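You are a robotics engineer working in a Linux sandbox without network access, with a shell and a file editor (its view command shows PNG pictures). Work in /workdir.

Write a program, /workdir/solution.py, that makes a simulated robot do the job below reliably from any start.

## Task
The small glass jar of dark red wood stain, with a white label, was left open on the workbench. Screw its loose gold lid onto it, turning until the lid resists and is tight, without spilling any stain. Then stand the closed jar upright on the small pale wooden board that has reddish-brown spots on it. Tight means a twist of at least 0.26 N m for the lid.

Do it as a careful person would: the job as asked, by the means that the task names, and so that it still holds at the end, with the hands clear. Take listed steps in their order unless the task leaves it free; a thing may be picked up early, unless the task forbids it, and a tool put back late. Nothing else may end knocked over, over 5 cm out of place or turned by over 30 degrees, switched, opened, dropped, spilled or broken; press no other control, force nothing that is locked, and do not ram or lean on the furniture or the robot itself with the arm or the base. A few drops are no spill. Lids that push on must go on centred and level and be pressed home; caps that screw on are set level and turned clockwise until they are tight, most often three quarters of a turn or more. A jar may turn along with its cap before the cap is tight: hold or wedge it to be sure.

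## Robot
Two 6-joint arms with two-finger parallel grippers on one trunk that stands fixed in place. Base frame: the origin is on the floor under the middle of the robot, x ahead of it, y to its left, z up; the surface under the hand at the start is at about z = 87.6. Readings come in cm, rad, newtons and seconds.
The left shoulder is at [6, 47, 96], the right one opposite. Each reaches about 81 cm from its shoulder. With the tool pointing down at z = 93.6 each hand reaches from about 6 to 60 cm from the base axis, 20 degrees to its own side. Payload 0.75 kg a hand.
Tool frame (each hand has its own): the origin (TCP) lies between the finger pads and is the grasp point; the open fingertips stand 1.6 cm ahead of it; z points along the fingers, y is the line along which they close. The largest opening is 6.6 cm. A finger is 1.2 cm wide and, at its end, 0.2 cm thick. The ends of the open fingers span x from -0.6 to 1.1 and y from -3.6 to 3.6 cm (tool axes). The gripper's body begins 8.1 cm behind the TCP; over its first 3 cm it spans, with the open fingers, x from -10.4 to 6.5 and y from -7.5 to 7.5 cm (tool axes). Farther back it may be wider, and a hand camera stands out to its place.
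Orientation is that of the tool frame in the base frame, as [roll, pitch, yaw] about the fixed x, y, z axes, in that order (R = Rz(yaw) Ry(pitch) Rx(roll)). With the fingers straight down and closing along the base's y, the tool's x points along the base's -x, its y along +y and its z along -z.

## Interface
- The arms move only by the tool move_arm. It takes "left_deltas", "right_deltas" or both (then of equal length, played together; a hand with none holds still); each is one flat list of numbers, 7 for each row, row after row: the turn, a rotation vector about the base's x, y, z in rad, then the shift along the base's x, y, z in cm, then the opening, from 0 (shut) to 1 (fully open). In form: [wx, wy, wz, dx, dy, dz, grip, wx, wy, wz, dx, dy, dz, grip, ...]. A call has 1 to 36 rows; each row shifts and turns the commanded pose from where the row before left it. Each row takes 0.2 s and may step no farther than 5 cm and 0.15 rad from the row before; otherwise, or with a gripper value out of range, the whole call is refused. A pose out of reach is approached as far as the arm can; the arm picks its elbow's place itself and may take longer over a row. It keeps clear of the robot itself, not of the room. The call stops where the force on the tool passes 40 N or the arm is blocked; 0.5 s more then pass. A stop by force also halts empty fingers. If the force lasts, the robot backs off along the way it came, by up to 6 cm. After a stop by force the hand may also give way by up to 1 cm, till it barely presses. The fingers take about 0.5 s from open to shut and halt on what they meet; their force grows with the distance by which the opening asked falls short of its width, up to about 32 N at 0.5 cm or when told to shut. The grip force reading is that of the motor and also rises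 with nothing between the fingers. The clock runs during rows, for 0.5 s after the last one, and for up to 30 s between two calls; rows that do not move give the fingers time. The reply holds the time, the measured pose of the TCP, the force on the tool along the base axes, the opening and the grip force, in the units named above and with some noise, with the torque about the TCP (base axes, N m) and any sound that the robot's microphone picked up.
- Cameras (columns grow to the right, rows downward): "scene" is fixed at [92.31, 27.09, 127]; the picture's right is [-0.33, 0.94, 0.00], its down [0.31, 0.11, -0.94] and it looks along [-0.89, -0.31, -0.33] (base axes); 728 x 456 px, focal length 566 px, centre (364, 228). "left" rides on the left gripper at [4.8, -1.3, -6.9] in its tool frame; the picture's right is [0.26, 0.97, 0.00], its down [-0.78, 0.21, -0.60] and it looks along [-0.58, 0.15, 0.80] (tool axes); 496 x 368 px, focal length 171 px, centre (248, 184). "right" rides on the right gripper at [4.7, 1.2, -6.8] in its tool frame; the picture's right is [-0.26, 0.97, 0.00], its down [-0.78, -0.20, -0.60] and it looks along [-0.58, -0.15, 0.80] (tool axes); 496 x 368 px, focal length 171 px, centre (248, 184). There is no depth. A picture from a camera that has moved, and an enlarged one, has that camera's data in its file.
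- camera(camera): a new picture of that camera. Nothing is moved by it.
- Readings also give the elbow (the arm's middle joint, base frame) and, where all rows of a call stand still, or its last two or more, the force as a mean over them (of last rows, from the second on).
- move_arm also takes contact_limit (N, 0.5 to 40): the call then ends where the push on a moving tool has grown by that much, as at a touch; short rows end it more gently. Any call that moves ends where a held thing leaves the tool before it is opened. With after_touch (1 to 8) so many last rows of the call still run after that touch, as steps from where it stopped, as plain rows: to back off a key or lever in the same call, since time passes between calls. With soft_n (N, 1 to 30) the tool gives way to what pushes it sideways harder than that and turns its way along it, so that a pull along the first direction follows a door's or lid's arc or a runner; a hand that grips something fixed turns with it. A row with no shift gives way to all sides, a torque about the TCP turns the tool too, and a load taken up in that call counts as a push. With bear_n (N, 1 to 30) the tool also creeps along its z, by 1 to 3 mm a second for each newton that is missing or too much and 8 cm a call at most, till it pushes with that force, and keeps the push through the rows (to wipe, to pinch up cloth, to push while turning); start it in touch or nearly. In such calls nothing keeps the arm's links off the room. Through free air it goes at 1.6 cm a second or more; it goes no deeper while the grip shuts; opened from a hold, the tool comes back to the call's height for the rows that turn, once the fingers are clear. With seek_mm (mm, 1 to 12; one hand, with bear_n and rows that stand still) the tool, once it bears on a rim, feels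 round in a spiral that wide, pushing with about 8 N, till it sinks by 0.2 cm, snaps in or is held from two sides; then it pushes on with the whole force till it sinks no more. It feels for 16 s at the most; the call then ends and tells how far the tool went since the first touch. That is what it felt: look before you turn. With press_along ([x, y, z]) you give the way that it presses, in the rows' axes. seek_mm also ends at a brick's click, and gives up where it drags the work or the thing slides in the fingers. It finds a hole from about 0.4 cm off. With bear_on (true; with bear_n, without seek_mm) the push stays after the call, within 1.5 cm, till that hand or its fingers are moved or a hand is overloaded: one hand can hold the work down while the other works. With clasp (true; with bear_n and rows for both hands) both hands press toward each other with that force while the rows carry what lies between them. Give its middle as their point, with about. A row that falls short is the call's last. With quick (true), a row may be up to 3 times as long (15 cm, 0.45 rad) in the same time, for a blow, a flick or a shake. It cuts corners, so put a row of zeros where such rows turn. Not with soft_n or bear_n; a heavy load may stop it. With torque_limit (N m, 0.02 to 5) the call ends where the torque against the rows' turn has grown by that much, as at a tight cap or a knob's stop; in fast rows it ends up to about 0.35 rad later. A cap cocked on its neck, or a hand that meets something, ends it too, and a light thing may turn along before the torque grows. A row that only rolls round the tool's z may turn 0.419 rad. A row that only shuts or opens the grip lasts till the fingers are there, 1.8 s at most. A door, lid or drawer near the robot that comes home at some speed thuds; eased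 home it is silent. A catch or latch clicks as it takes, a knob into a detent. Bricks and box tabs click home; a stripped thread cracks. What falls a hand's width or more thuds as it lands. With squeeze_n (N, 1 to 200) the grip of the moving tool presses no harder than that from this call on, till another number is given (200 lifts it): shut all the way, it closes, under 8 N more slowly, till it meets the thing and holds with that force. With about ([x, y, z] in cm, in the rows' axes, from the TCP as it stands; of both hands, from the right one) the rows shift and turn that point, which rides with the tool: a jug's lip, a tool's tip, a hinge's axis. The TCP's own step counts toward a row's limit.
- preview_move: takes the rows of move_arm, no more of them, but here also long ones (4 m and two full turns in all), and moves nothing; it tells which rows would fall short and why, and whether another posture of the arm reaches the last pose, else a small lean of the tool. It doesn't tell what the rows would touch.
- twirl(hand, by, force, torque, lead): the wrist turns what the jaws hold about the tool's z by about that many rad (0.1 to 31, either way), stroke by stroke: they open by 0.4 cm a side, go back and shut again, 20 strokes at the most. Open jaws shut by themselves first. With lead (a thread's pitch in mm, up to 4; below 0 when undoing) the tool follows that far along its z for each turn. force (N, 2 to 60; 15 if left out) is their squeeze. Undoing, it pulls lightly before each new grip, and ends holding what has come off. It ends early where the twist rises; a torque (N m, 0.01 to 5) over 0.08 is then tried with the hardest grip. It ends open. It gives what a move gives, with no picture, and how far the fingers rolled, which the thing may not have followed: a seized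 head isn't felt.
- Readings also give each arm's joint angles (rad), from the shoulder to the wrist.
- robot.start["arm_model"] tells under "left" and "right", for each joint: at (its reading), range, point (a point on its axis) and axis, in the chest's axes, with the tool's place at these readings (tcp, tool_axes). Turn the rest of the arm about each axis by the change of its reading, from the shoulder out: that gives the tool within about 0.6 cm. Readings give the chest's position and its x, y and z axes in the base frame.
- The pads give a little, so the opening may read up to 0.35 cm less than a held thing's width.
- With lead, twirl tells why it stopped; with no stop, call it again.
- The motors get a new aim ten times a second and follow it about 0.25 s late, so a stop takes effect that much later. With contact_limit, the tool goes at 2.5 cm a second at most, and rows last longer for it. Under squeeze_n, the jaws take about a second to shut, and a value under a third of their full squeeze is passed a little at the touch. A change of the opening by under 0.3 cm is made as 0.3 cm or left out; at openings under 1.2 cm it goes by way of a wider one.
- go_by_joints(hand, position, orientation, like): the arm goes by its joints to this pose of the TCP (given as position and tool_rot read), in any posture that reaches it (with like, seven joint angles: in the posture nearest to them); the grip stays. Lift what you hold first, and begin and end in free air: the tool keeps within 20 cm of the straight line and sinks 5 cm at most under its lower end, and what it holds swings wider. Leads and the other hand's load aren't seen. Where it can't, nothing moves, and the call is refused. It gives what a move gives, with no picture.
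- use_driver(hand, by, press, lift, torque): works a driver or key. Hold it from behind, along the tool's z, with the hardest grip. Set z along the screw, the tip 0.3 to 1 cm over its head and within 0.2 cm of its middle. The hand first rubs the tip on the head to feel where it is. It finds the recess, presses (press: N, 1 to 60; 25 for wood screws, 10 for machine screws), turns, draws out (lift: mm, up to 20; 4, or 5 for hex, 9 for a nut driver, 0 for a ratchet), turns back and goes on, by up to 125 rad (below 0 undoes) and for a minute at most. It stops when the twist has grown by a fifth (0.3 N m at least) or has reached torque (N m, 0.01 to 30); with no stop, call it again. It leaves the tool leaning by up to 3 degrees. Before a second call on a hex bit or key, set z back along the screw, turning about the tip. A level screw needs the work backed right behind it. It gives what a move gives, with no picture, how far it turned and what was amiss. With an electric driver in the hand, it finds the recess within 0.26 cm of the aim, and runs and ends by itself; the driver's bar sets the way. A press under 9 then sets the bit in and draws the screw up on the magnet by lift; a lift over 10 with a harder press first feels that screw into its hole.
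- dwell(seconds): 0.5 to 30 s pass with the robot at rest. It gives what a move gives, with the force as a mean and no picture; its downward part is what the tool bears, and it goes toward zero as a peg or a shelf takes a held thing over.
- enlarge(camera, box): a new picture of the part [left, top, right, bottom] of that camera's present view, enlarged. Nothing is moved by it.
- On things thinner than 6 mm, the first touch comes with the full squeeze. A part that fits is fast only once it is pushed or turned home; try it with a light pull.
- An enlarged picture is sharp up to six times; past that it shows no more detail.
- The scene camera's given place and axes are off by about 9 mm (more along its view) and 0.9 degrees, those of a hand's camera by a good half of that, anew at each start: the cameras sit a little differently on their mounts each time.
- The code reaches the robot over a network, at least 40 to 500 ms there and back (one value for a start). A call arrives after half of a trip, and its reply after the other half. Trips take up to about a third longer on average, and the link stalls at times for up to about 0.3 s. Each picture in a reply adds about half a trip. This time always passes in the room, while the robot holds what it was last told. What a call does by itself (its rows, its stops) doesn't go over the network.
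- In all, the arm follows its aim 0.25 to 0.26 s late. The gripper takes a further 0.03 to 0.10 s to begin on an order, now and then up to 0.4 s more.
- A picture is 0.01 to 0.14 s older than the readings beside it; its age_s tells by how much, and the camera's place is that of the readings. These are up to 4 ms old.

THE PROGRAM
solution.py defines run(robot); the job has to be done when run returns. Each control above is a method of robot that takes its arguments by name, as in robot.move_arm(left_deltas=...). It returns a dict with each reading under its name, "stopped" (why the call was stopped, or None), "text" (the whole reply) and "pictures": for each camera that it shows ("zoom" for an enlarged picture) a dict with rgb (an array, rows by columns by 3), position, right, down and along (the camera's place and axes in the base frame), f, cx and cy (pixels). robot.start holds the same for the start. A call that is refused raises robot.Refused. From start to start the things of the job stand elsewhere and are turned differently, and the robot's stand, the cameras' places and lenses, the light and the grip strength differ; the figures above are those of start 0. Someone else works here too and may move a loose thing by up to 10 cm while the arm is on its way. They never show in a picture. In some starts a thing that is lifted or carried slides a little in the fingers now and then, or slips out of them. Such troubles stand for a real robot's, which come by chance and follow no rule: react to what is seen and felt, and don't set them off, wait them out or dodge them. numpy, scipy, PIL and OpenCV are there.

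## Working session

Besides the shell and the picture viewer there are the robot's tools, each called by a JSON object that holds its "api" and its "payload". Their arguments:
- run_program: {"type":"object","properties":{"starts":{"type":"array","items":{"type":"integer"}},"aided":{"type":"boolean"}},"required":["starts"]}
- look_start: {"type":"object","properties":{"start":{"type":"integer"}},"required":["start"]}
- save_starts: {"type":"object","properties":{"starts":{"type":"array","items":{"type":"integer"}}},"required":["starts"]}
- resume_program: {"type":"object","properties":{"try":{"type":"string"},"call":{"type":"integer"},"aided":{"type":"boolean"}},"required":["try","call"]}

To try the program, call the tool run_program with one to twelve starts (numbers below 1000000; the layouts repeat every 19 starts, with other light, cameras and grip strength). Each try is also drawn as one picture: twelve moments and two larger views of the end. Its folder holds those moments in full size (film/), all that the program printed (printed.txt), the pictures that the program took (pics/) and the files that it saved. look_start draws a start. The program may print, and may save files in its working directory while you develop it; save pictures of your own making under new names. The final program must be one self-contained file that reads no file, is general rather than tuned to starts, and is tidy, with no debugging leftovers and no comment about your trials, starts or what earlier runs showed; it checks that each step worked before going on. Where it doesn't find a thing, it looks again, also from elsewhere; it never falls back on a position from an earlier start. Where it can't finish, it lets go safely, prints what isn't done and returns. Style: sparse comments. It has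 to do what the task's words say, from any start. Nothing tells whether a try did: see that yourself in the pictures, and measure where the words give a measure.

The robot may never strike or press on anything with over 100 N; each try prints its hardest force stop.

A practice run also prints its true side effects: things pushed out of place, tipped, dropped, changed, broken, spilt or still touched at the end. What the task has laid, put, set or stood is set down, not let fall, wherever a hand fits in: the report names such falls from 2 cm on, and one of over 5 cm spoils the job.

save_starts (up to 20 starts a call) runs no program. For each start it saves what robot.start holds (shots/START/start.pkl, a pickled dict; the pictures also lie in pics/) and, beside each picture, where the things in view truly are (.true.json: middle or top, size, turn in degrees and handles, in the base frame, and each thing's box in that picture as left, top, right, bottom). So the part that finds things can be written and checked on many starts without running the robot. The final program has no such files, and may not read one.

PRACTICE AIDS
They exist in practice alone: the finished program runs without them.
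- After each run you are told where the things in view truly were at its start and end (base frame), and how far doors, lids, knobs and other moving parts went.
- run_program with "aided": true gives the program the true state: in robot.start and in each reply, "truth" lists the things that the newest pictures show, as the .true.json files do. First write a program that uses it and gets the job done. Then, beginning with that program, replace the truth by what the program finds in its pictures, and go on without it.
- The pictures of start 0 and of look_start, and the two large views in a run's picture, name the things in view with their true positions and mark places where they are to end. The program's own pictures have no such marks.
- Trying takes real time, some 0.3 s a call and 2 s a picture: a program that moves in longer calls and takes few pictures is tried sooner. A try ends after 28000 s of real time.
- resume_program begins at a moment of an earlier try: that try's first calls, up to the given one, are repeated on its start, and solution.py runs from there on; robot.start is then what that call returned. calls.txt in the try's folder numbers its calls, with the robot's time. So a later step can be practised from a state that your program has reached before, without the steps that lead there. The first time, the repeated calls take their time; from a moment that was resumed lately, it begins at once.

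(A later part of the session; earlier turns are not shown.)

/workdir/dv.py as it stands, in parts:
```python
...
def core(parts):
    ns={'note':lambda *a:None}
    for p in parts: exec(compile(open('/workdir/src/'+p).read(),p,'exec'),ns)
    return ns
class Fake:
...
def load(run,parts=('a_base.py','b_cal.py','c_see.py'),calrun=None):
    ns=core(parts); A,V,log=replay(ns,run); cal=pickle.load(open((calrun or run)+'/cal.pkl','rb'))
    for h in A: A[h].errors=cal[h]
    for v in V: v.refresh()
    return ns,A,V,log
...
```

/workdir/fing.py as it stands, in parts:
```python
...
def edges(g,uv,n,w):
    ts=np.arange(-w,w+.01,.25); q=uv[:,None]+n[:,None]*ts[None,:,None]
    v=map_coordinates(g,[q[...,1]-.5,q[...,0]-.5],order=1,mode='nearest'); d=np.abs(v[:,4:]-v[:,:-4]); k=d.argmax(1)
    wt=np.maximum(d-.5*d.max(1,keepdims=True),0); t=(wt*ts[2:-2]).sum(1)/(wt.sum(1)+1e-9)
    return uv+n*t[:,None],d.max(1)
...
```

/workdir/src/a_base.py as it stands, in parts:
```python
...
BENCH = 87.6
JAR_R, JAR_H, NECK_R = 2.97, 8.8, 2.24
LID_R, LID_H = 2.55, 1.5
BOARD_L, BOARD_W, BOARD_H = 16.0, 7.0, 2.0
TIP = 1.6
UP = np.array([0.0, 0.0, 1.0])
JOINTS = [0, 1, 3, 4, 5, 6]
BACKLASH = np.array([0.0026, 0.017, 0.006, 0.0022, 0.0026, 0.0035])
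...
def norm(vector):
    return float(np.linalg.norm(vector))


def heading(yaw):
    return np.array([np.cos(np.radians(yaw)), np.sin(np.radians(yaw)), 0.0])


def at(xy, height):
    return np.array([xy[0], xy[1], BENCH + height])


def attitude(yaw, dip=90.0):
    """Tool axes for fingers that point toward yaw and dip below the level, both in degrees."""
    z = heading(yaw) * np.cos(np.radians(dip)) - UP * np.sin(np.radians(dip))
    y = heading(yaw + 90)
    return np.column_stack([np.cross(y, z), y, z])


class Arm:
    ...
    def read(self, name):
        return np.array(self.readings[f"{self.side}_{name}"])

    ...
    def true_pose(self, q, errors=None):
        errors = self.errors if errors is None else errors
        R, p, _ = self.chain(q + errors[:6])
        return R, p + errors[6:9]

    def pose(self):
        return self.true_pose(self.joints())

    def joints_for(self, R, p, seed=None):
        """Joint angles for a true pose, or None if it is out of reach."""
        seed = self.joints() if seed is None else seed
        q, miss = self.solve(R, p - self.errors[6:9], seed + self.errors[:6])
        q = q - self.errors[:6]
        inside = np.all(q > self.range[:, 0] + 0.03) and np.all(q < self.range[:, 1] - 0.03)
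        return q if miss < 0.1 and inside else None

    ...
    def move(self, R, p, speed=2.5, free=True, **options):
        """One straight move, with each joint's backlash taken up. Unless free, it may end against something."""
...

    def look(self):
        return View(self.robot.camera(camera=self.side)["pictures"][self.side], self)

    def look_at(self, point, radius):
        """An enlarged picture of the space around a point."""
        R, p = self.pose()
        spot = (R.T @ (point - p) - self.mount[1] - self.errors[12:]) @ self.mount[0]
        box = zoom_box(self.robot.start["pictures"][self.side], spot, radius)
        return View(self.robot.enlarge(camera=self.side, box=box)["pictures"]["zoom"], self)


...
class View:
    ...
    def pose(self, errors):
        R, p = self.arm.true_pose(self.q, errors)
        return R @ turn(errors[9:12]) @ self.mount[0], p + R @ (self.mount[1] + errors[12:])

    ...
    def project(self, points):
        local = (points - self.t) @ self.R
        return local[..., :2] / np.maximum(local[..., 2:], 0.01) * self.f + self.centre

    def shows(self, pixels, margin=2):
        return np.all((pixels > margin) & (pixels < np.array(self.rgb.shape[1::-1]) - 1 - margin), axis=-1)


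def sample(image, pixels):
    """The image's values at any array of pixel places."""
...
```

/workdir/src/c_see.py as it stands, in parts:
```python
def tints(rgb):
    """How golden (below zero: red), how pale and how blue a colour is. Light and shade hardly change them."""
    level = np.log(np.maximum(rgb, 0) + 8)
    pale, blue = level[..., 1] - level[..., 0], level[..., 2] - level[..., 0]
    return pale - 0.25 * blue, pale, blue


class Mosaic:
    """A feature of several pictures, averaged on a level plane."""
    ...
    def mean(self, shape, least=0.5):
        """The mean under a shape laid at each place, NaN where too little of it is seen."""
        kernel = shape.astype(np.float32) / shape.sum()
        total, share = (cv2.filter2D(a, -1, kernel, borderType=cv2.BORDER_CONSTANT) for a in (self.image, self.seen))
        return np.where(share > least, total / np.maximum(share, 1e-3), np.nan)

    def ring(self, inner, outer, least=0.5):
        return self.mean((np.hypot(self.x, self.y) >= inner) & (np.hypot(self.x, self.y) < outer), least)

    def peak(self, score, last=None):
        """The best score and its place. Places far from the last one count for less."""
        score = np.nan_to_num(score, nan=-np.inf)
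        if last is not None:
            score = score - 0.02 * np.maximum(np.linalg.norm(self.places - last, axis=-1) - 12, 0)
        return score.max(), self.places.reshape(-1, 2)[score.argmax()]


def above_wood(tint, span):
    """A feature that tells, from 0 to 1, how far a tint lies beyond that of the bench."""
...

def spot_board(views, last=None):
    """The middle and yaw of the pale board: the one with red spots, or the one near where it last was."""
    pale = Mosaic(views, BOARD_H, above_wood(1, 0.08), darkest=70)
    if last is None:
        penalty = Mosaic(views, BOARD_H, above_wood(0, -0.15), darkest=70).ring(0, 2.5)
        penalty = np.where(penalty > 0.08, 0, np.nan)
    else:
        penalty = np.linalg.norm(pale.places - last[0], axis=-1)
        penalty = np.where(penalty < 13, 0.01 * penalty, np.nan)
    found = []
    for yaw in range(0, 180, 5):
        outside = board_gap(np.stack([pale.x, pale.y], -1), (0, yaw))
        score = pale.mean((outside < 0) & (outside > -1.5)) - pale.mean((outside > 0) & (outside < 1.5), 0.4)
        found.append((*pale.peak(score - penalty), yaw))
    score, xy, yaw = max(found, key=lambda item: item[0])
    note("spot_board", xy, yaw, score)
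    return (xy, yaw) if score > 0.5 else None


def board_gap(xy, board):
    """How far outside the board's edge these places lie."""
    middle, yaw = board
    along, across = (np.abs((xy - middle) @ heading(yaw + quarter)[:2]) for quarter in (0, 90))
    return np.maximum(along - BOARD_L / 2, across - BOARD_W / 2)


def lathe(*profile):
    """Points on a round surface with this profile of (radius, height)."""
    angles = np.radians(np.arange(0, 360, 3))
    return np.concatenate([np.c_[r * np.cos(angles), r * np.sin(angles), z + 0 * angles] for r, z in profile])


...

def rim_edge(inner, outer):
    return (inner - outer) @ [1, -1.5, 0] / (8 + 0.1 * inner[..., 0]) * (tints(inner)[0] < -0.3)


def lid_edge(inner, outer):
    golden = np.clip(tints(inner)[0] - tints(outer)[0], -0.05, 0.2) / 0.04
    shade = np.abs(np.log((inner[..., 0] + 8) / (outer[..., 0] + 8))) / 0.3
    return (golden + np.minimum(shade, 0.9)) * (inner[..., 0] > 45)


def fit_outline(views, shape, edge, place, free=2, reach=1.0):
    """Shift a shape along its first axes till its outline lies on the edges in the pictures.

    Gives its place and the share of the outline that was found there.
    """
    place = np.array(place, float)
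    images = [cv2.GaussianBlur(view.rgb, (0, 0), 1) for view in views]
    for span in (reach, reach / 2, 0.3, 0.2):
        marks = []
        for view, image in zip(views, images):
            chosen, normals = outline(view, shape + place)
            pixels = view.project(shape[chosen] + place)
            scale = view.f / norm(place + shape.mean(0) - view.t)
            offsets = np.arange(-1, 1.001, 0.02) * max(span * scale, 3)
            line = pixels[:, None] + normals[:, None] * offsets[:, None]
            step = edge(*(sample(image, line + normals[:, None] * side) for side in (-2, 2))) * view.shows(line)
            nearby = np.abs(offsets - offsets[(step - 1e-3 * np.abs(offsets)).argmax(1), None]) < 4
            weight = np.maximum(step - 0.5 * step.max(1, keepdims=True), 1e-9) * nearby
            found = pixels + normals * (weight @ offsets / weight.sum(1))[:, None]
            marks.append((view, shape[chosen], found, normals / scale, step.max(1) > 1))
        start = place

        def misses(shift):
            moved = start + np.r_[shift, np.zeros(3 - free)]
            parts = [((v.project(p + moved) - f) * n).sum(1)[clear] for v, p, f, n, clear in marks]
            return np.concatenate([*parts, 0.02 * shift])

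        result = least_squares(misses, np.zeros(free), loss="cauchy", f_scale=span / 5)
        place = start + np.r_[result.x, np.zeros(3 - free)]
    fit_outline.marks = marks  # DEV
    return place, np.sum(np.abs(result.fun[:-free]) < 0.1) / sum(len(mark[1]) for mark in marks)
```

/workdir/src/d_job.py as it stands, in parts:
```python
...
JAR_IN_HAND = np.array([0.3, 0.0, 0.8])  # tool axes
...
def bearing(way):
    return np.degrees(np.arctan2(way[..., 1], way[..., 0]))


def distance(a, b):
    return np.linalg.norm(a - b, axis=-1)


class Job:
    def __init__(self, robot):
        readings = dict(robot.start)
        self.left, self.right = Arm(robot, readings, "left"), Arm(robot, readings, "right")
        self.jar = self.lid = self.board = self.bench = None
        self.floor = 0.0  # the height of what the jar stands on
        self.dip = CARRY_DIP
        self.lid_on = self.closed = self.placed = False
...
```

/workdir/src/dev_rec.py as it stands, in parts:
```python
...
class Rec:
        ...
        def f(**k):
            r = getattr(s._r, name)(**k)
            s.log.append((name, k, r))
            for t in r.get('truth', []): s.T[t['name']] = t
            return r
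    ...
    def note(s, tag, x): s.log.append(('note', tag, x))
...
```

View /workdir/runs/013_start14/film.png

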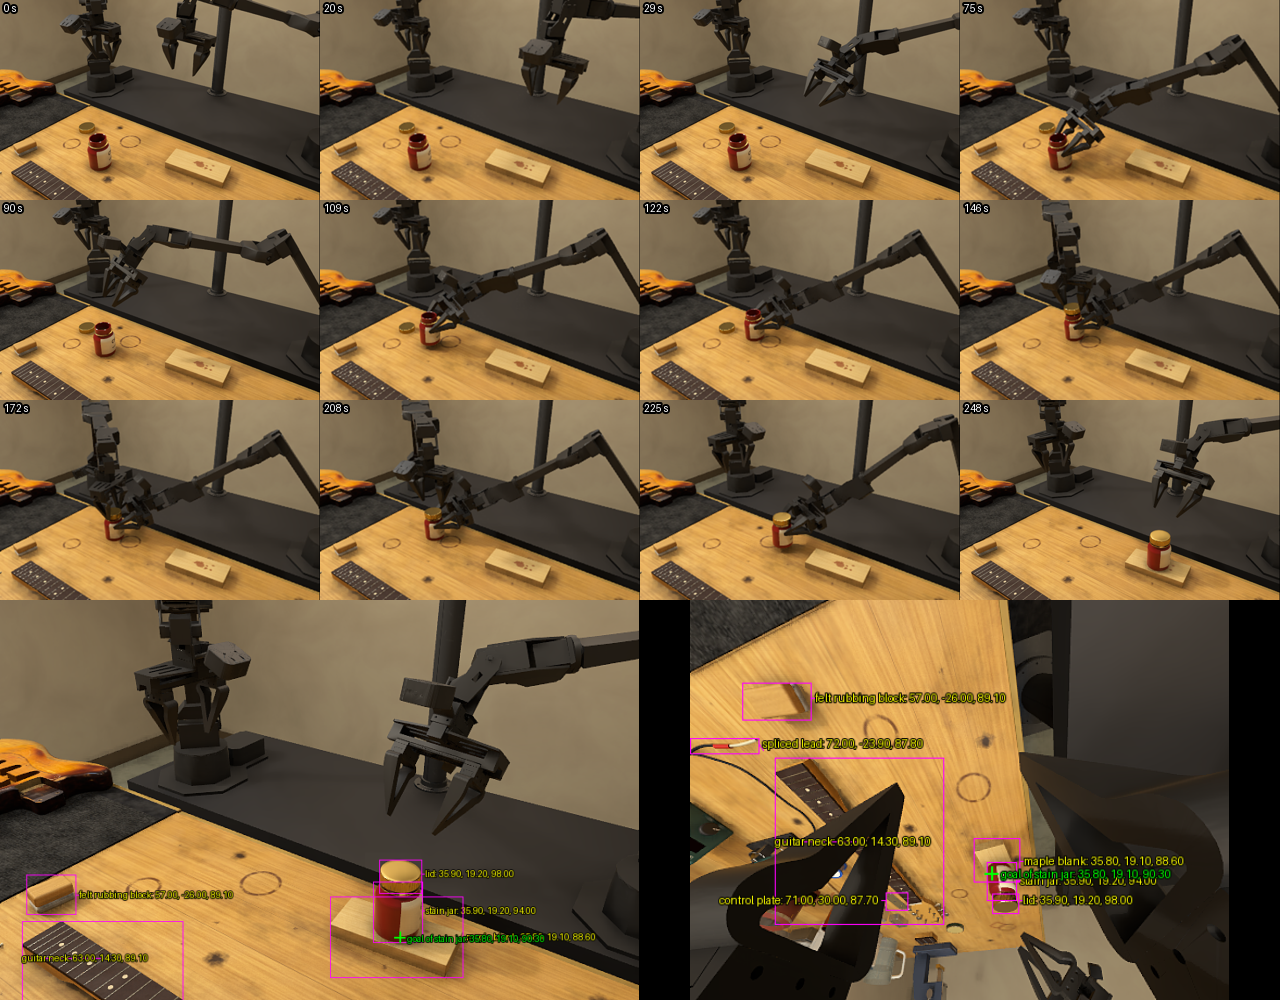

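```bash
cd /workdir && export OMP_NUM_THREADS=1 && cat > t_slide.py <<'E'
from dv import *
import re
for run in sorted(glob.glob(sys.argv[1])):
    ns,A,V,log=load(run); out=[]; ref=None
    for v in V:
        if v.name!='left' or v.zoom or v.i<26: continue
        R,p=A['left'].true_pose(v.q); T=v.T.get('stain jar')
        if T is None or v.gap>6.2: ref=None; continue
        d=np.array(T['centre'])-p
        out.append('%d:%.1f/%.1f/%.1f/t%d'%(v.i,v.gap,T['centre'][2]-92,d[2],T['tilt']))
    print(run[5:],' '.join(out))
E
python3 t_slide.py 'runs/01[23]_*'; grep -h regrip runs/01[23]_*/out.txt | awk '{print}' | sed 's/<.*//' | awk '{print $(NF-1), $NF}' | sort -n | tr '\n' ';'
```

```text
012_start0 32:5.8/0.0/-1.6/t0 35:5.9/0.0/-2.8/t1 37:4.6/0.0/-3.9/t1 39:4.6/0.1/-3.8/t2 51:5.8/0.0/-1.4/t0 54:5.8/1.4/-1.3/t0 56:5.8/1.6/-1.3/t1 58:5.8/0.0/-1.4/t1 63:5.8/0.0/-1.2/t0 65:5.8/0.0/-1.2/t0 122:5.8/1.5/-1.1/t1 124:5.8/1.4/-1.3/t2 126:5.8/1.0/-1.9/t4 128:5.8/0.9/-1.8/t3 130:4.7/0.3/-4.7/t10 132:4.7/0.3/-4.7/t9 148:5.8/0.0/-1.4/t0 152:5.8/1.0/-1.4/t1 154:5.8/3.6/-1.4/t1 156:5.8/3.2/-1.9/t2 160:5.8/2.0/-1.9/t0
012_start2 34:5.8/0.0/-1.3/t0 37:5.8/1.7/-1.2/t1 39:5.8/1.5/-1.4/t0 41:5.8/3.7/-1.3/t1 43:5.8/3.6/-1.4/t1 45:5.8/0.0/-1.5/t1 50:5.8/0.0/-1.5/t0 52:5.8/0.0/-1.5/t0 104:5.8/1.3/-1.5/t0 106:5.8/1.5/-1.4/t0 108:5.8/3.2/-1.5/t1 111:5.8/3.3/-1.4/t0 115:5.8/2.0/-1.4/t0
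012_start3 32:5.9/0.0/-1.6/t0 35:5.9/1.3/-1.6/t1 37:5.9/1.4/-1.6/t0 39:5.9/0.0/-1.6/t0 44:5.9/0.0/-1.3/t0 46:5.9/0.0/-1.3/t0 102:5.9/1.2/-1.2/t1 105:5.9/1.5/-1.3/t0 107:5.9/1.5/-1.2/t1 109:5.9/1.6/-1.3/t1 111:5.9/3.5/-1.3/t0 114:5.9/3.3/-1.3/t0 118:5.9/2.0/-1.3/t0
012_start4 32:5.8/0.0/-1.6/t0 35:5.8/0.8/-1.6/t0 37:5.8/1.2/-1.7/t1 39:5.8/3.1/-1.7/t1 41:5.8/3.5/-1.7/t0 43:5.8/0.0/-1.7/t1 48:5.8/0.0/-1.3/t0 50:5.8/0.0/-1.3/t0 109:5.8/1.3/-1.3/t0 111:5.8/1.3/-1.3/t1 113:5.0/0.2/-4.6/t0 115:5.0/0.0/-4.6/t1 129:5.8/0.0/-1.7/t0 134:5.8/1.0/-1.7/t1 136:5.8/3.2/-1.7/t0 139:5.8/2.6/-2.3/t3 143:5.8/2.0/-2.3/t0
012_start5 34:5.9/0.0/-1.7/t0 38:5.9/1.1/-1.7/t0 40:5.9/1.0/-1.7/t0 42:5.9/1.2/-1.8/t0 44:5.9/2.9/-1.8/t1 46:5.9/3.5/-1.9/t0 48:5.9/0.0/-1.8/t0 52:5.9/0.0/-1.7/t0 54:5.9/0.0/-1.6/t0 121:5.8/1.3/-1.7/t0 125:5.8/1.1/-1.6/t1 128:5.8/0.9/-1.6/t1 130:5.8/1.1/-1.6/t1 132:5.8/3.2/-1.6/t0 134:5.8/3.7/-1.5/t1 138:5.8/2.0/-1.5/t0
012_start6 32:5.8/0.0/-1.3/t0 36:5.8/0.0/-1.4/t0 38:5.8/0.0/-1.4/t0 92:5.8/1.3/-1.4/t1 95:5.8/1.0/-1.7/t1 97:5.8/1.3/-1.8/t1 99:5.8/1.0/-1.8/t1 101:5.8/0.5/-2.3/t2 103:5.8/2.3/-2.3/t2 105:5.8/2.7/-2.4/t2 109:5.8/2.0/-2.3/t0
013_start10 34:5.9/0.0/-1.2/t0 37:5.9/1.8/-1.2/t2 39:5.9/1.6/-1.2/t1 41:5.9/1.6/-1.1/t1 43:5.9/0.5/-1.1/t2 48:5.9/0.0/-1.3/t0 50:5.9/0.0/-1.3/t0 123:5.8/1.3/-1.2/t0 125:5.8/1.7/-1.2/t1 127:5.8/3.5/-1.3/t1 129:5.8/4.0/-1.2/t1 133:5.8/2.2/-1.2/t0
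013_start11 33:5.8/0.0/-1.3/t0 37:5.8/0.0/-1.5/t0 39:5.8/0.0/-1.4/t0 98:5.8/1.4/-1.4/t1 100:5.8/1.4/-1.4/t1 103:5.8/1.3/-1.4/t1 105:5.8/3.4/-1.4/t1 108:5.8/3.6/-1.4/t1 112:5.8/2.0/-1.4/t0
013_start12 32:5.8/0.0/-1.4/t0 34:5.8/0.8/-1.4/t1 36:5.8/1.4/-1.4/t1 38:5.8/0.0/-1.5/t0 43:5.8/0.0/-1.3/t0 45:5.8/0.0/-1.3/t0 104:5.8/1.4/-1.3/t1 106:5.8/1.4/-1.3/t0 108:5.8/1.6/-1.3/t1 110:5.8/1.5/-1.2/t0 112:5.8/3.5/-1.3/t1 114:5.8/3.7/-1.3/t0 118:5.8/2.0/-1.2/t0
013_start13 32:5.9/0.0/-1.2/t0 35:5.9/1.5/-1.1/t1 37:5.9/1.9/-1.1/t1 40:5.9/1.6/-1.1/t1 43:5.9/1.7/-1.0/t1 45:5.9/0.6/-1.0/t2 50:5.9/0.0/-1.3/t0 52:5.9/0.0/-1.2/t0 110:5.8/1.1/-1.2/t1 112:5.8/1.0/-1.8/t4 114:5.8/0.9/-1.9/t4 116:5.8/0.8/-1.9/t4 118:5.8/0.6/-2.0/t3 120:5.8/2.8/-1.9/t3 122:5.8/2.2/-2.3/t4 126:5.8/2.0/-2.3/t1
013_start14 34:5.9/0.0/-1.7/t0 39:5.9/1.2/-1.5/t0 41:4.4/0.0/-4.4/t1 43:4.4/0.0/-4.4/t1 60:5.8/0.0/-1.5/t0 64:5.8/0.9/-1.4/t1 67:5.8/1.1/-1.5/t2 70:5.8/1.2/-1.5/t2 72:5.8/0.6/-1.5/t3 77:5.8/0.0/-1.3/t0 79:5.8/0.0/-1.3/t0 139:5.8/1.3/-1.2/t1 142:5.8/1.6/-1.3/t0 144:5.8/1.8/-1.2/t0 146:5.8/1.6/-1.3/t0 148:5.8/3.3/-1.4/t2 151:5.8/2.8/-2.0/t3 155:5.8/2.0/-1.9/t1
013_start15 32:5.8/0.0/-1.4/t0 35:5.8/1.3/-1.4/t0 37:5.8/1.6/-1.4/t0 39:5.8/0.0/-1.4/t0 44:5.8/0.0/-1.5/t0 46:5.8/0.0/-1.5/t0 109:5.8/1.0/-1.5/t1 112:5.8/0.6/-2.1/t2 114:5.8/0.7/-2.1/t2 116:5.7/0.1/-2.4/t2 118:5.7/0.2/-2.4/t2 120:5.7/2.2/-2.3/t2 123:5.7/2.8/-2.3/t3 127:5.7/2.1/-2.3/t2
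013_start16 31:5.9/0.0/-1.5/t0 34:5.9/1.2/-1.5/t1 37:5.9/1.0/-1.5/t1 39:5.9/0.4/-1.5/t2 44:5.9/0.0/-1.1/t0 46:5.9/0.0/-1.1/t0 103:5.9/1.8/-1.0/t1 105:5.8/1.6/-1.2/t1 107:5.8/1.4/-1.3/t3 109:5.8/1.5/-1.3/t3 111:5.8/3.3/-1.3/t3 114:5.8/3.0/-1.9/t6 118:5.8/2.1/-1.9/t4
013_start17 32:6.0/0.0/-1.4/t0 36:6.0/0.0/-1.2/t0 38:6.0/0.0/-1.2/t0 113:6.0/1.2/-1.2/t1 116:6.0/1.7/-1.2/t1 118:6.0/3.4/-1.2/t1 120:0.0/0.0/-6.7/t0 121:0.0/0.0/-6.7/t0 139:5.8/0.0/-1.5/t0 144:5.8/1.3/-1.4/t1 146:5.8/3.5/-1.4/t0 150:5.8/3.2/-1.5/t1 154:5.8/2.1/-1.5/t2
013_start18 33:6.0/0.0/-1.7/t0 35:6.0/0.5/-1.7/t1 38:6.0/0.8/-1.6/t1 40:6.0/1.0/-1.7/t0 43:6.0/1.3/-1.7/t0 45:6.0/0.0/-1.7/t0 50:6.0/0.0/-1.3/t0 52:6.0/0.0/-1.3/t0 105:6.0/1.6/-1.3/t0 107:4.9/0.2/-3.6/t5 109:4.9/0.1/-3.7/t3 124:5.9/0.0/-1.3/t0 129:5.9/1.4/-1.3/t0 131:5.9/1.7/-1.3/t0 133:5.9/1.6/-1.3/t0 135:5.9/3.5/-1.3/t0 137:5.9/4.0/-1.3/t0 141:5.9/2.0/-1.3/t0
013_start7 34:5.9/0.0/-1.6/t0 37:5.9/1.1/-1.5/t1 40:5.9/1.2/-1.5/t1 42:5.9/0.0/-1.5/t1 47:5.9/0.0/-1.2/t0 49:5.9/0.0/-1.2/t1 117:5.8/1.6/-1.1/t0 119:5.8/1.7/-1.1/t0 121:5.8/1.5/-1.2/t0 124:5.8/1.4/-1.2/t0 126:5.8/3.3/-1.2/t0 128:5.8/3.7/-1.2/t0 132:5.8/2.1/-1.2/t0
013_start8 33:5.9/0.0/-1.2/t0 36:5.9/1.1/-1.3/t0 39:5.9/1.7/-1.3/t1 41:5.9/1.0/-1.4/t0 43:5.9/0.2/-1.3/t1 48:6.0/0.0/-1.4/t0 50:6.0/0.0/-1.4/t0 111:6.0/1.2/-1.4/t1 113:6.0/1.4/-1.3/t1 115:6.0/1.5/-1.4/t0 117:6.0/1.3/-1.4/t0 120:6.0/3.5/-1.3/t0 122:6.0/3.7/-1.3/t1 126:6.0/2.0/-1.3/t0
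013_start9 32:5.9/0.0/-1.2/t0 35:5.9/1.5/-1.2/t0 37:5.9/1.6/-1.2/t1 41:5.9/1.8/-1.1/t0 43:5.9/0.1/-1.1/t1 48:5.8/0.0/-1.5/t0 50:5.8/0.0/-1.5/t0 121:5.8/1.2/-1.5/t1 123:5.8/1.5/-1.5/t1 125:5.8/1.4/-1.5/t0 127:5.8/3.3/-1.5/t0 129:5.8/3.7/-1.5/t1 133:5.8/2.0/-1.6/t1
9.12 0.93;9.12 0.94;9.12 0.95;9.13 0.92;9.14 0.93;9.14 0.94;9.16 0.93;9.16 0.93;9.17 0.90;9.17 0.91;9.17 0.93;9.18 0.91;9.18 0.93;9.19 0.92;9.19 0.92;9.20 0.93;9.20 0.93;9.20 0.94;9.21 0.92;9.21 0.93;9.21 0.95;9.22 0.91;9.22 0.95;9.22 0.97;9.23 0.69;9.24 0.92;9.25 0.92;9.25 0.93;9.27 0.91;9.27 0.91;9.27 0.93;9.27 0.96;9.28 0.90;9.28 0.92;9.29 0.94;9.30 0.92;9.30 0.94;9.30 0.95;9.31 0.93;9.31 0.94;9.31 0.95;9.31 0.95;9.32 0.93;9.33 0.92;9.34 0.92;9.34 0.95;9.35 0.93;9.36 0.93;9.37 0.96;9.38 0.93;9.38 0.94;9.39 0.94;9.39 0.97;9.41 0.82;9.41 0.93;9.41 0.93;9.68 0.56;
```

```bash
cd /workdir && export OMP_NUM_THREADS=1 && cat > t_slide2.py <<'E'
from dv import *
import cv2
rows=[]
for run,ids in(('013_start15',(35,109,116)),('013_start16',(34,103,114)),('012_start4',(129,136,139))):
    ns,A,V,log=load('runs/'+run)
    rows.append(np.hstack([v.rgb for v in V if v.i in ids]))
cv2.imwrite('pics/slide.png',np.vstack(rows)[...,::-1])
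E
python3 t_slide2.py
```

```text
[ WARN:0@2.963] global loadsave.cpp:1063 imwrite_ Unsupported depth image for selected encoder is fallbacked to CV_8U.
```

View /workdir/pics/slide.png

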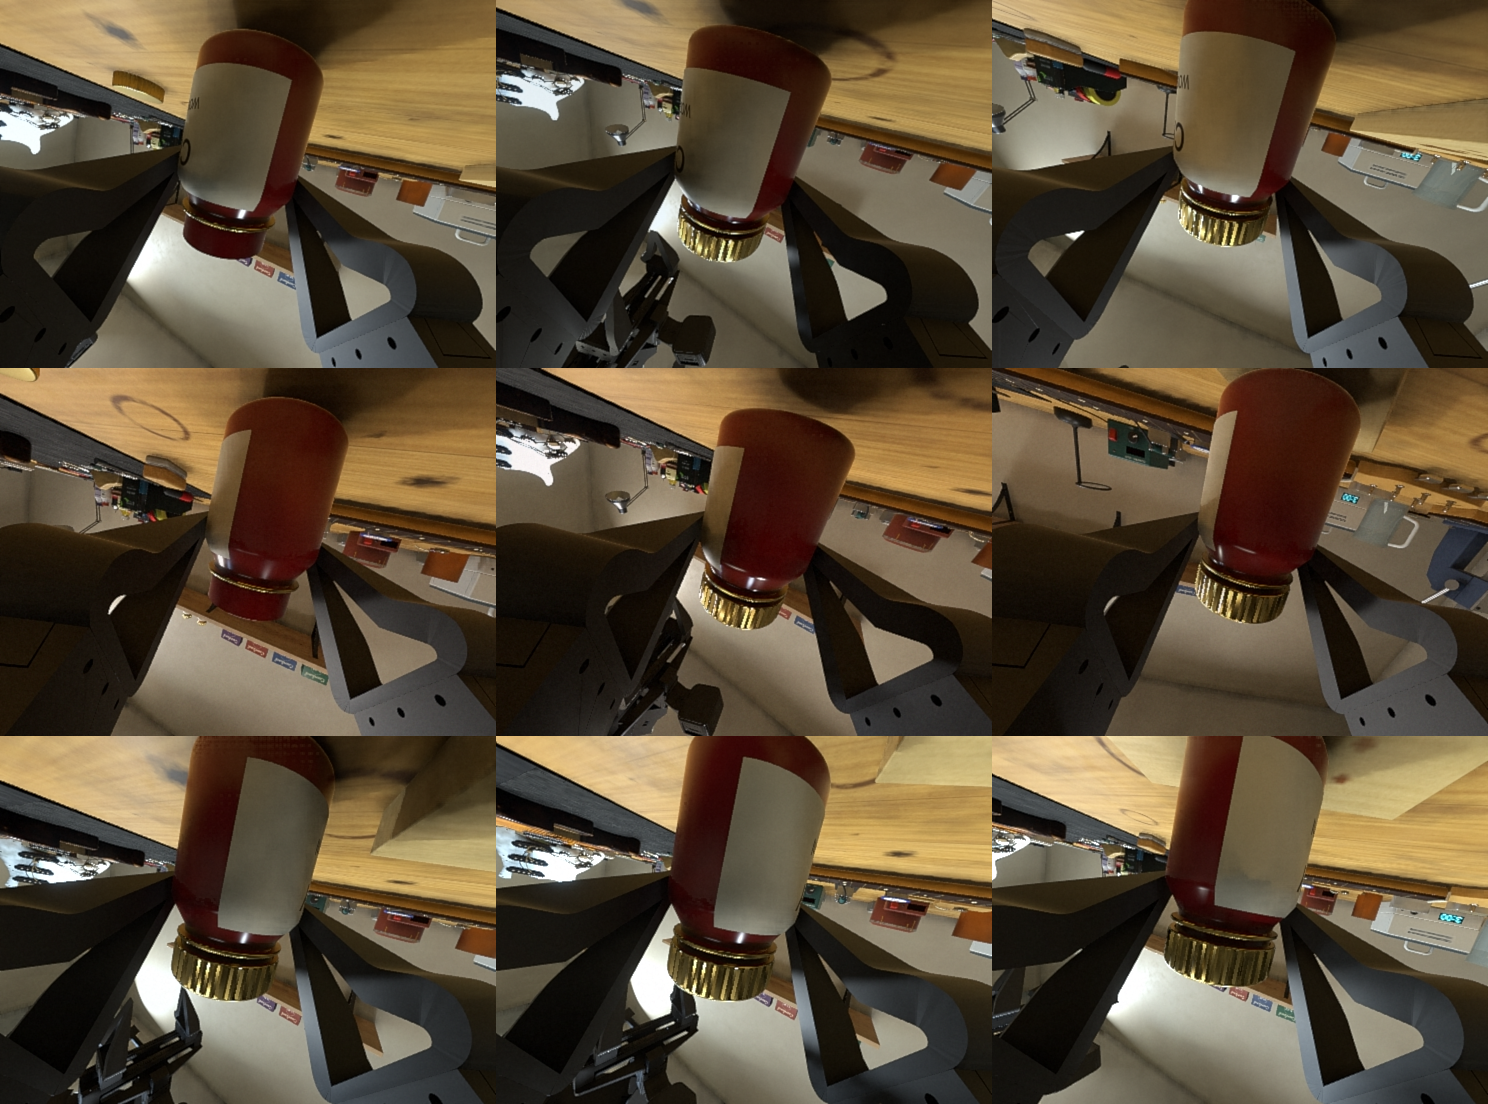

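```bash
cd /workdir && export OMP_NUM_THREADS=1 && cat > t_slide3.py <<'E'
from dv import *
import cv2
JIH=np.array([.3,0,.8]); res=[]; ims=[]
for run in sorted(glob.glob(sys.argv[1])):
    ns,A,V,log=load(run); out=[]; ref=None
    grips=[i for i,(n,k,r) in enumerate(log) if n=='move_arm' and 'left_deltas' in k and k.get('squeeze_n')==40]
    for v in V:
        if v.name!='left' or v.zoom or v.i<26: continue
        R,p=A['left'].true_pose(v.q); T=v.T.get('stain jar')
        if T is None or not 5.4<v.gap<6.2: continue
        d=(np.array(T['centre'])-p)[2]
        if v.i-1 in grips: dip=np.degrees(np.arcsin(-R[2,2]))
        up,ac=np.mgrid[0:5.5:.05,-1.5:1.5:.05]
        P=p+R@JIH+np.stack([-2.24+0*up,ac,up],-1)@(R@ns['attitude'](0,dip).T).T
        S=np.log(ns['sample'](v.rgb,v.project(P))+8).astype(np.float32)
        if v.i-1 in grips: ref=S,d; ims.append(np.exp(S)[::-1]); continue
        a,b=(np.diff(cv2.GaussianBlur(x,(0,0),1.5),axis=0) for x in (ref[0],S))
        fit=cv2.matchTemplate(b,a[40:90,6:-6],cv2.TM_CCOEFF_NORMED)
        _,best,_,(u,w)=cv2.minMaxLoc(fit); sl=(40-w)*.05
        out.append('%.2f/%.1f(%.2f)'%(sl,ref[1]-d,best)); res.append((sl,ref[1]-d,best))
    print(run[5:],' '.join(out))
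res=np.array(res); e=res[:,0]-res[:,1]; print(len(e),e.mean(),e.std(),np.abs(e).max(),res[:,2].min())
cv2.imwrite('pics/strips.png',np.clip(np.vstack([np.hstack(ims[:20]),np.hstack(ims[20:40])])[...,::-1]*1.5,0,255).astype(np.uint8))
E
python3 t_slide3.py 'runs/01[23]_*'
```

```text
012_start0 0.80/1.1(0.60) 0.00/-0.0(0.95) -0.05/-0.1(0.94) -0.05/-0.0(0.93) 0.00/-0.0(1.00) -0.65/-0.1(0.59) -0.65/0.1(0.57) -0.20/0.7(0.49) -0.25/0.6(0.46) 0.00/-0.1(0.95) 0.00/-0.0(0.95) 0.65/0.5(0.93) 0.60/0.5(0.89)
012_start2 0.00/-0.1(0.85) 0.00/0.0(0.81) 0.00/-0.0(0.85) 0.00/0.1(0.78) 0.00/0.2(0.80) 0.00/-0.0(0.98) 0.85/-0.0(0.49) 0.85/-0.0(0.50) 0.80/-0.0(0.49) -0.60/-0.1(0.53) -0.60/-0.0(0.56)
012_start3 -0.05/0.0(0.80) 0.05/0.0(0.88) 0.00/0.0(0.88) 0.05/0.0(1.00) -0.65/-0.1(0.63) -0.50/0.0(0.63) -0.55/-0.0(0.63) -0.55/0.0(0.63) -0.55/0.0(0.63) -0.50/0.0(0.65) -0.55/-0.0(0.66)
012_start4 0.00/0.0(0.98) 0.00/0.0(0.77) -0.05/0.0(0.76) 0.00/0.1(0.74) 0.00/0.0(0.75) 0.00/0.0(0.99) 0.00/-0.0(0.55) 0.00/0.0(0.54) 0.00/0.0(0.96) 0.00/0.0(0.92) 0.75/0.6(0.83) 0.55/0.6(0.94)
012_start5 0.00/0.1(0.89) 0.00/0.0(0.77) -0.05/0.1(0.72) 0.00/0.1(0.74) 0.00/0.2(0.69) -0.05/0.1(0.72) 0.00/-0.0(0.97) -0.60/0.0(0.54) -0.60/-0.0(0.55) -0.65/-0.0(0.55) -0.65/-0.0(0.56) -0.60/-0.0(0.55) -0.65/-0.1(0.53) -0.60/-0.1(0.52)
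012_start6 0.00/0.0(0.99) -0.55/-0.0(0.51) -0.25/0.3(0.64) -0.30/0.3(0.66) -0.30/0.4(0.64) 0.20/0.9(0.64) 0.20/0.9(0.65) 0.15/1.0(0.60) 0.15/0.9(0.52)
013_start10 0.00/-0.0(0.88) 0.05/0.0(0.93) 0.00/-0.0(0.90) 0.00/-0.0(0.91) 0.00/-0.0(0.99) -0.60/-0.1(0.61) -0.55/-0.1(0.65) -0.55/-0.0(0.64) -0.60/-0.1(0.64) -0.55/-0.1(0.64)
013_start11 0.00/-0.0(0.97) -0.05/-0.0(0.52) -0.60/-0.0(0.51) -0.50/-0.1(0.56) -0.55/-0.1(0.54) -0.50/-0.1(0.56) -0.55/-0.1(0.56)
013_start12 0.00/-0.0(0.99) 0.05/-0.0(0.98) 0.05/0.0(0.97) 0.00/0.0(0.99) -0.60/-0.0(0.59) -0.55/0.0(0.63) -0.55/0.0(0.66) -0.55/-0.0(0.63) -0.60/-0.0(0.64) -0.55/0.0(0.60) -0.55/-0.1(0.61)
013_start13 0.00/-0.1(0.91) 0.00/-0.1(0.94) 0.00/-0.1(0.92) 0.05/-0.2(0.91) 0.00/-0.2(0.91) 0.00/-0.0(0.99) 0.45/-0.0(0.53) -0.40/0.5(0.46) 1.20/0.7(0.45) 1.15/0.7(0.44) -0.40/0.7(0.51) -0.45/0.7(0.49) -0.15/1.1(0.46) 1.35/1.1(0.48)
013_start14 0.05/-0.1(0.97) 0.00/-0.1(0.97) 0.05/0.0(0.74) 0.00/-0.0(0.72) 0.05/0.0(0.71) 0.00/-0.0(0.99) -0.60/-0.2(0.65) -0.60/-0.0(0.66) -0.65/-0.1(0.67) -0.60/-0.0(0.68) -0.45/0.0(0.69) -0.05/0.6(0.71) -0.10/0.6(0.68)
013_start15 -0.05/-0.0(0.99) 0.00/-0.0(0.99) 0.00/0.0(0.98) 0.00/-0.0(0.99) -0.10/-0.0(0.62) 0.75/0.6(0.58) 0.15/0.6(0.59) 0.55/0.9(0.62) 0.50/0.9(0.62) 0.45/0.9(0.63) 0.55/0.9(0.64) 0.50/0.8(0.65)
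013_start16 0.00/0.0(0.91) 0.05/0.0(0.84) 0.05/-0.0(0.83) 0.05/0.0(0.99) -0.60/-0.0(0.65) -0.70/0.1(0.60) 0.10/0.3(0.60) 0.10/0.2(0.58) 0.05/0.3(0.58) 0.95/0.9(0.52) 0.80/0.9(0.54)
013_start17 0.00/-0.0(0.98) -0.55/-0.1(0.63) -0.50/0.0(0.63) -0.55/-0.1(0.63) -0.05/-0.1(0.95) -0.05/-0.1(0.94) 0.00/0.0(0.95) 0.00/-0.0(0.91)
013_start18 -0.05/-0.0(0.82) 0.00/-0.1(0.54) 0.00/0.0(0.52) 0.00/0.0(0.58) -0.05/-0.0(0.58) 0.00/-0.0(0.99) 0.80/-0.1(0.42) -0.05/-0.0(0.98) 0.00/-0.0(0.98) 0.00/-0.0(0.97) -0.05/-0.0(0.96) 0.05/-0.0(0.90) 0.00/0.0(0.91)
013_start7 0.00/-0.1(0.96) 0.05/-0.0(0.78) 0.05/-0.0(0.79) 0.00/0.0(0.98) -0.75/-0.1(0.63) -0.75/-0.1(0.63) -0.75/0.0(0.63) -0.75/0.0(0.63) -0.75/-0.0(0.64) -0.80/0.0(0.64) -0.75/0.0(0.64)
013_start8 0.00/0.0(0.89) 0.00/0.0(0.82) 0.00/0.1(0.81) 0.00/0.1(0.79) 0.00/-0.0(1.00) -0.60/-0.0(0.59) -0.60/-0.1(0.60) -0.60/-0.0(0.58) -0.60/-0.0(0.59) -0.60/-0.1(0.57) -0.60/-0.1(0.59) -0.60/-0.1(0.60)
013_start9 0.00/0.0(0.92) 0.00/0.0(0.82) 0.00/-0.1(0.83) 0.00/-0.1(0.81) 0.00/-0.0(1.00) -0.60/-0.0(0.58) -0.55/-0.0(0.58) -0.60/0.0(0.60) -0.65/0.0(0.60) -0.65/0.1(0.59) -0.65/0.1(0.59)
203 -0.2327561854238217 0.36709187462280385 1.2026856864208724 0.41502469778060913
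```

```bash
cd /workdir && export OMP_NUM_THREADS=1 && cat > t_room2.py <<'E'
from dv import *
ns=core(['a_base.py','b_cal.py','c_see.py','d_job.py']); globals().update(ns)
st=pickle.load(open('runs/012_start4/log.pkl','rb'))[0][2]; job=Job(Fake(st)); l=job.left
print(l.range)
def sp(xy,h,dip,back,off):
    yaw=bearing(xy-l.shoulder[:2])+off; R=attitude(yaw,dip); return R,at(xy,h)-R@JAR_IN_HAND-back*heading(yaw)
for off in (30,50,70):
 for dip,h,back in((14,5.2,0),(27,5.2,0),(27,8.7,0),(27,13.5,3),(27,16,5),(50,16,2),(50,18,2),(35,17,4),(30,17,5)):
    az=-40
    q=l.joints_for(*sp(l.shoulder[:2]+50*heading(az)[:2],16,50,0,off)); q=l.joints_for(*sp(l.shoulder[:2]+50*heading(az)[:2],h,dip,back,off),q); lim=[]
    for sg in(-1,1):
      d=50; qq=q
      while qq is not None and 10<d<100:
        d+=sg; qq=l.joints_for(*sp(l.shoulder[:2]+d*heading(az)[:2],h,dip,back,off),qq)
      lim.append(d-sg)
    print(off,(dip,h,back),lim,end=' | ')
 print()
E
python3 t_room2.py; for d in runs/01[23]_*; do grep regrip $d/out.txt | sed 's/<.*//' | awk '{printf "%s ", $(NF-1)}'; echo -n '| '; done
```

```text
[[-3.05  3.05]
 [-1.82  1.22]
 [ 0.03  3.11]
 [-3.05  3.05]
 [-1.83  2.2 ]
 [-3.05  3.05]]
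30 (14, 5.2, 0) [11, 76] | 30 (27, 5.2, 0) [11, 75] | 30 (27, 8.7, 0) [11, 74] | 30 (27, 13.5, 3) [11, 76] | 30 (27, 16, 5) [15, 77] | 30 (50, 16, 2) [11, 68] | 30 (50, 18, 2) [11, 67] | 30 (35, 17, 4) [15, 74] | 30 (30, 17, 5) [16, 76] | 
50 (14, 5.2, 0) [11, 70] | 50 (27, 5.2, 0) [11, 70] | 50 (27, 8.7, 0) [11, 69] | 50 (27, 13.5, 3) [11, 70] | 50 (27, 16, 5) [11, 70] | 50 (50, 16, 2) [11, 64] | 50 (50, 18, 2) [11, 63] | 50 (35, 17, 4) [11, 68] | 50 (30, 17, 5) [12, 69] | 
70 (14, 5.2, 0) [11, 63] | 70 (27, 5.2, 0) [11, 63] | 70 (27, 8.7, 0) [11, 63] | 70 (27, 13.5, 3) [11, 62] | 70 (27, 16, 5) [11, 61] | 70 (50, 16, 2) [11, 59] | 70 (50, 18, 2) [11, 58] | 70 (35, 17, 4) [11, 60] | 70 (30, 17, 5) [11, 61] | 
9.32 9.20 9.16 | 9.39 9.31 9.22 | 9.33 9.22 9.17 | 9.30 9.21 9.13 | 9.38 9.27 9.17 9.23 | 9.34 9.27 9.17 | 9.36 9.25 9.18 | 9.31 9.18 9.14 | 9.31 9.20 9.12 | 9.37 9.28 9.21 | 9.29 9.20 9.12 | 9.41 9.31 9.19 9.19 | 9.35 9.24 9.14 | 9.34 9.25 9.68 9.12 | 9.39 9.27 9.16 | 9.38 9.30 9.22 | 9.41 9.30 9.21 | 9.41 9.28 9.27 | 
```

```bash
cd /workdir && export OMP_NUM_THREADS=1 && cp -r src old/src_v13 && python3 - <<'E'
s=open('src/c_see.py').read()
i=s.index('def spot_board'); j=s.index('def board_gap')
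s=s[:i]+'''def spot_board(views, last=None):
    """The middle and yaw of the pale board: the one with red spots, or the one near where it last was."""
    pale = Mosaic(views, BOARD_H, above_wood(1, 0.08), darkest=70)
    if last is None:
        allowed = Mosaic(views, BOARD_H, above_wood(0, -0.15), darkest=70).ring(0, 2.5) > 0.08
        bonus = 0
    else:
        allowed = distance(pale.places, last[0]) < 13
        bonus = 0.15 * (distance(pale.places, last[0]) < 0.3)
    found = []
    for yaw in range(0, 180, 5):
        outside = board_gap(np.stack([pale.x, pale.y], -1), (0, yaw))
        score = pale.mean((outside < 0) & (outside > -1.5)) - pale.mean((outside > 0) & (outside < 1.5), 0.4)
        found.append((*pale.peak(np.where(allowed, score + bonus, np.nan)), yaw))
    score, xy, yaw = max(found, key=lambda item: item[0])
    note("spot_board", xy, yaw, score)
    return (xy, yaw) if score > 0.5 else None


'''+s[j:]
i=s.index('def lathe')
s=s[:i]+'''def rim_edge(inner, outer):
    return (inner - outer) @ [1, -1.5, 0] / (8 + 0.1 * inner[..., 0]) * (tints(inner)[0] < -0.3)


def lid_edge(inner, outer):
    golden = np.clip(tints(inner)[0] - tints(outer)[0], -0.05, 0.2) / 0.04
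    shade = np.abs(np.log((inner[..., 0] + 8) / (outer[..., 0] + 8))) / 0.3
    return (golden + np.minimum(shade, 0.9)) * (inner[..., 0] > 45)


RIM, LID_TOP = (NECK_R, rim_edge), (LID_R - 0.05, lid_edge)


def fit_circle(view, radius, edge, place, reach, free):
    """Shift a level circle along the first axes till it lies on edges. Gives its middle and the share that does."""
    angles = np.radians(np.arange(0, 360, 3))
    circle = np.c_[radius * np.cos(angles), radius * np.sin(angles), np.full(len(angles), -0.05)]
    image = cv2.GaussianBlur(view.rgb, (0, 0), 1)
    for span in (reach, reach / 2, 0.3, 0.2):
        pixels = view.project(circle + place)
        normals = (np.roll(pixels, -1, 0) - np.roll(pixels, 1, 0))[:, ::-1] * [-1, 1]
        normals /= np.linalg.norm(normals, axis=1, keepdims=True) + 1e-9
        scale = view.f / norm(place - view.t)
        offsets = np.arange(-1, 1.001, 0.02) * max(span * scale, 3)
        line = pixels[:, None] + normals[:, None] * offsets[:, None]
        step = edge(*(sample(image, line + normals[:, None] * side) for side in (-2, 2))) * view.shows(line)
        nearby = np.abs(offsets - offsets[(step - 1e-3 * np.abs(offsets)).argmax(1), None]) < 4
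        weight = np.maximum(step - 0.5 * step.max(1, keepdims=True), 1e-9) * nearby
        found = pixels + normals * (weight @ offsets / weight.sum(1))[:, None]
        clear = step.max(1) > 1

        def misses(shift):
            moved = view.project(circle + place + shift @ np.eye(free, 3))
            return np.r_[((moved - found) * normals).sum(1)[clear] / scale, 0.02 * shift]

        result = least_squares(misses, np.zeros(free), loss="cauchy", f_scale=span / 5)
        place = place + result.x @ np.eye(free, 3)
    return place, np.sum(np.abs(result.fun[:-free]) < 0.1) / len(circle)


def measure(arm, shape, guess, reach=1.0, free=2, least=0.5):
    """The middle of the jar's rim or the lid's top near a guess, as a hand's camera sees it, or None."""
    top, share = fit_circle(arm.look_at(guess, 3.2 + reach), *shape, guess, reach, free)
    note("measure", arm.side, shape[1].__name__[:3], top - [0, 0, BENCH], top - guess, share)
    return top if share > least else None


def slide_between(before, after):
    """How far the jar has sunk from one strip of its neck to another."""
    first, second = (np.diff(cv2.GaussianBlur(np.log(strip + 8), (0, 0), 1.5), axis=0) for strip in (before, after))
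    fit = cv2.matchTemplate(second, first[40:90, 6:-6], cv2.TM_CCOEFF_NORMED)
    return (40 - cv2.minMaxLoc(fit)[3][1]) * STRIP_STEP
'''
s=s.replace("np.linalg.norm(self.places - last, axis=-1)","distance(self.places, last)")
open('src/c_see.py','w').write(s)

s=open('src/a_base.py').read()
s=s.replace('''def heading(yaw):
    return np.array([np.cos(np.radians(yaw)), np.sin(np.radians(yaw)), 0.0])
''','''def distance(a, b):
    return np.linalg.norm(a - b, axis=-1)


def heading(yaw):
    return np.array([np.cos(np.radians(yaw)), np.sin(np.radians(yaw)), 0.0])


def bearing(way):
    return np.degrees(np.arctan2(way[..., 1], way[..., 0]))
''')
s=s.replace('''TIP = 1.6
''','''TIP = 1.6
STRIP_STEP = 0.05
''')
s=s.replace('''    def look(self):
''','''    def rise(self, height, speed=2.5):
        """Go up to at least this height, drawing in toward the shoulder as far as the reach demands."""
        R, p = self.pose()
        if p[2] < BENCH + height:
            goals = [at(p, height) + back * heading(bearing(self.shoulder - p)) for back in (0, 2, 4, 8)]
            self.move(R, next((goal for goal in goals if self.joints_for(R, goal) is not None), goals[0]), speed)

    def look(self):
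''')
open('src/a_base.py','w').write(s)
E
cat > t_new.py <<'E'
from dv import *
import re
old={'note':lambda *a:None}
for p in('a_base.py','b_cal.py','c_see.py'): exec(open('old/src_v13/'+p).read(),old)
rng=np.random.default_rng(0); D=[]
for run in sorted(glob.glob(sys.argv[1])):
    ns,A,V,log=load(run); L=[l.split(None,2) for l in open(run+'/out.txt')]
    num=lambda s:[float(x) for x in re.findall(r'-?\d+\.?\d*',s)]
    sc=[]; ns['note']=lambda *a:sc.append(a[-1])
    b=num([w[2] for w in L if w[2].startswith('spot_board')][0]); last=(np.array(b[:2]),b[2]); out=[]
    ids=[int(w[0]) for w in L if w[2].startswith('spot_board')][1:]
    for v in V:
        if v.zoom and v.name=='right' and any(0<=i-v.i<=1 for i in ids):
            for sh in(0,7):
                r=ns['spot_board']([v],(last[0]+sh*ns['heading'](rng.uniform(0,360))[:2],last[1]))
                out.append('%s %.2f'%('none' if r is None else '%.1f,%d'%(np.linalg.norm(r[0]-last[0]),r[1]-last[1]),sc[-1]))
    print(run[5:],' | '.join(out))
    for w in L:
        if w[2].startswith(('measure_jar','measure_lid')):
            v=[v for v in V if v.i==int(w[0])][0]; g=np.array(num(w[2])[:3])+np.r_[rng.normal(0,.2,2),0]
            lid=w[2].startswith('measure_lid') or g[2]>96.6; free=3 if 'right' in w[2] else 2
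            a=old['fit_outline']([v],*((old['LID_TOP'],old['lid_edge']) if lid else (old['RIM'],old['rim_edge'])),g,free,1.0)
            c=ns['fit_circle'](v,*(ns['LID_TOP'] if lid else ns['RIM']),g,1.0,free)
            D.append((np.linalg.norm(a[0]-c[0]),a[1],c[1]))
D=np.array(D); print(len(D),np.sort(D[:,0])[-8:],np.sort(D[:,2]-D[:,1])[[0,1,2,3,-3,-2,-1]]); print(np.sort(D[:,2]))
E
python3 t_new.py 'runs/01[23]_*'
```

```text
012_start0 0.0,0 0.97 | 0.0,0 0.82 | 0.2,-5 0.66 | 0.4,-5 0.51 | 0.0,0 0.79 | 0.0,0 0.64
012_start2 0.0,0 0.91 | 0.0,0 0.76 | 0.2,0 0.76 | 0.2,0 0.61
012_start3 0.2,0 1.06 | 0.2,0 0.91 | 0.2,0 0.79 | 0.4,0 0.64
012_start4 0.0,0 0.87 | 0.0,0 0.72 | 0.2,0 0.83 | 0.2,0 0.68 | 0.0,-5 0.80 | 0.0,-5 0.65
012_start5 0.2,0 1.03 | 0.2,0 0.88 | 0.2,0 0.68 | 0.2,0 0.53
012_start6 0.3,0 1.00 | 0.3,0 0.85 | 0.3,0 0.78 | 0.4,0 0.63
013_start10 0.0,0 1.06 | 0.0,0 0.91 | 0.0,0 0.94 | 0.0,0 0.79
013_start11 0.2,0 0.99 | 0.2,0 0.84 | 0.2,0 0.84 | 0.2,0 0.69
013_start12 0.2,0 1.08 | 0.2,0 0.93 | 0.2,0 0.73 | 0.2,0 0.58
013_start13 0.2,0 1.00 | 0.2,0 0.85 | 0.0,0 0.82 | 0.0,0 0.67
013_start14 0.2,0 1.04 | 0.2,0 0.89 | 0.2,0 0.74 | 0.2,0 0.59
013_start15 0.0,0 0.94 | 0.0,0 0.79 | 0.2,0 0.79 | 0.2,0 0.64
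013_start16 0.2,0 0.97 | 0.2,0 0.82 | 0.2,0 0.82 | 0.2,0 0.67
013_start17 0.0,0 0.84 | 0.0,0 0.69 | 0.3,0 0.69 | 0.4,0 0.54 | 0.3,0 0.66 | 0.3,0 0.51
013_start18 0.0,0 0.98 | 0.0,0 0.83 | 0.0,0 0.97 | 0.0,0 0.82 | 0.0,0 0.80 | 0.0,0 0.65
013_start7 0.2,0 1.04 | 0.2,0 0.89 | 0.2,0 0.82 | 0.2,0 0.67
013_start8 0.2,0 0.98 | 0.2,0 0.83 | 0.2,0 0.76 | 0.2,0 0.61
013_start9 0.0,0 0.87 | 0.0,0 0.72 | 0.0,0 0.62 | none 0.47
122 [0.02 0.03 0.06 0.06 0.09 0.1  0.16 0.16] [-0.04 -0.02 -0.02 -0.01  0.1   0.16  0.2 ]
[0.08 0.3  0.57 0.57 0.58 0.61 0.66 0.67 0.68 0.68 0.71 0.71 0.72 0.72 0.72 0.74 0.74 0.74 0.74 0.75 0.75 0.77 0.78 0.8  0.81 0.83 0.84 0.86 0.87 0.87 0.88 0.88 0.88 0.88 0.89 0.9  0.9  0.9  0.9  0.91 0.91 0.91 0.91
 0.91 0.92 0.92 0.92 0.93 0.93 0.93 0.93 0.94 0.94 0.94 0.94 0.94 0.95 0.95 0.95 0.95 0.95 0.96 0.96 0.96 0.96 0.96 0.96 0.97 0.97 0.97 0.97 0.97 0.97 0.97 0.98 0.98 0.98 0.98 0.98 0.99 0.99 0.99 0.99 0.99 0.99 0.99
 1.   1.   1.   1.   1.   1.   1.   1.   1.   1.   1.   1.   1.   1.   1.   1.   1.   1.   1.   1.   1.   1.   1.   1.   1.   1.   1.   1.   1.   1.   1.   1.   1.   1.   1.   1.  ]
```

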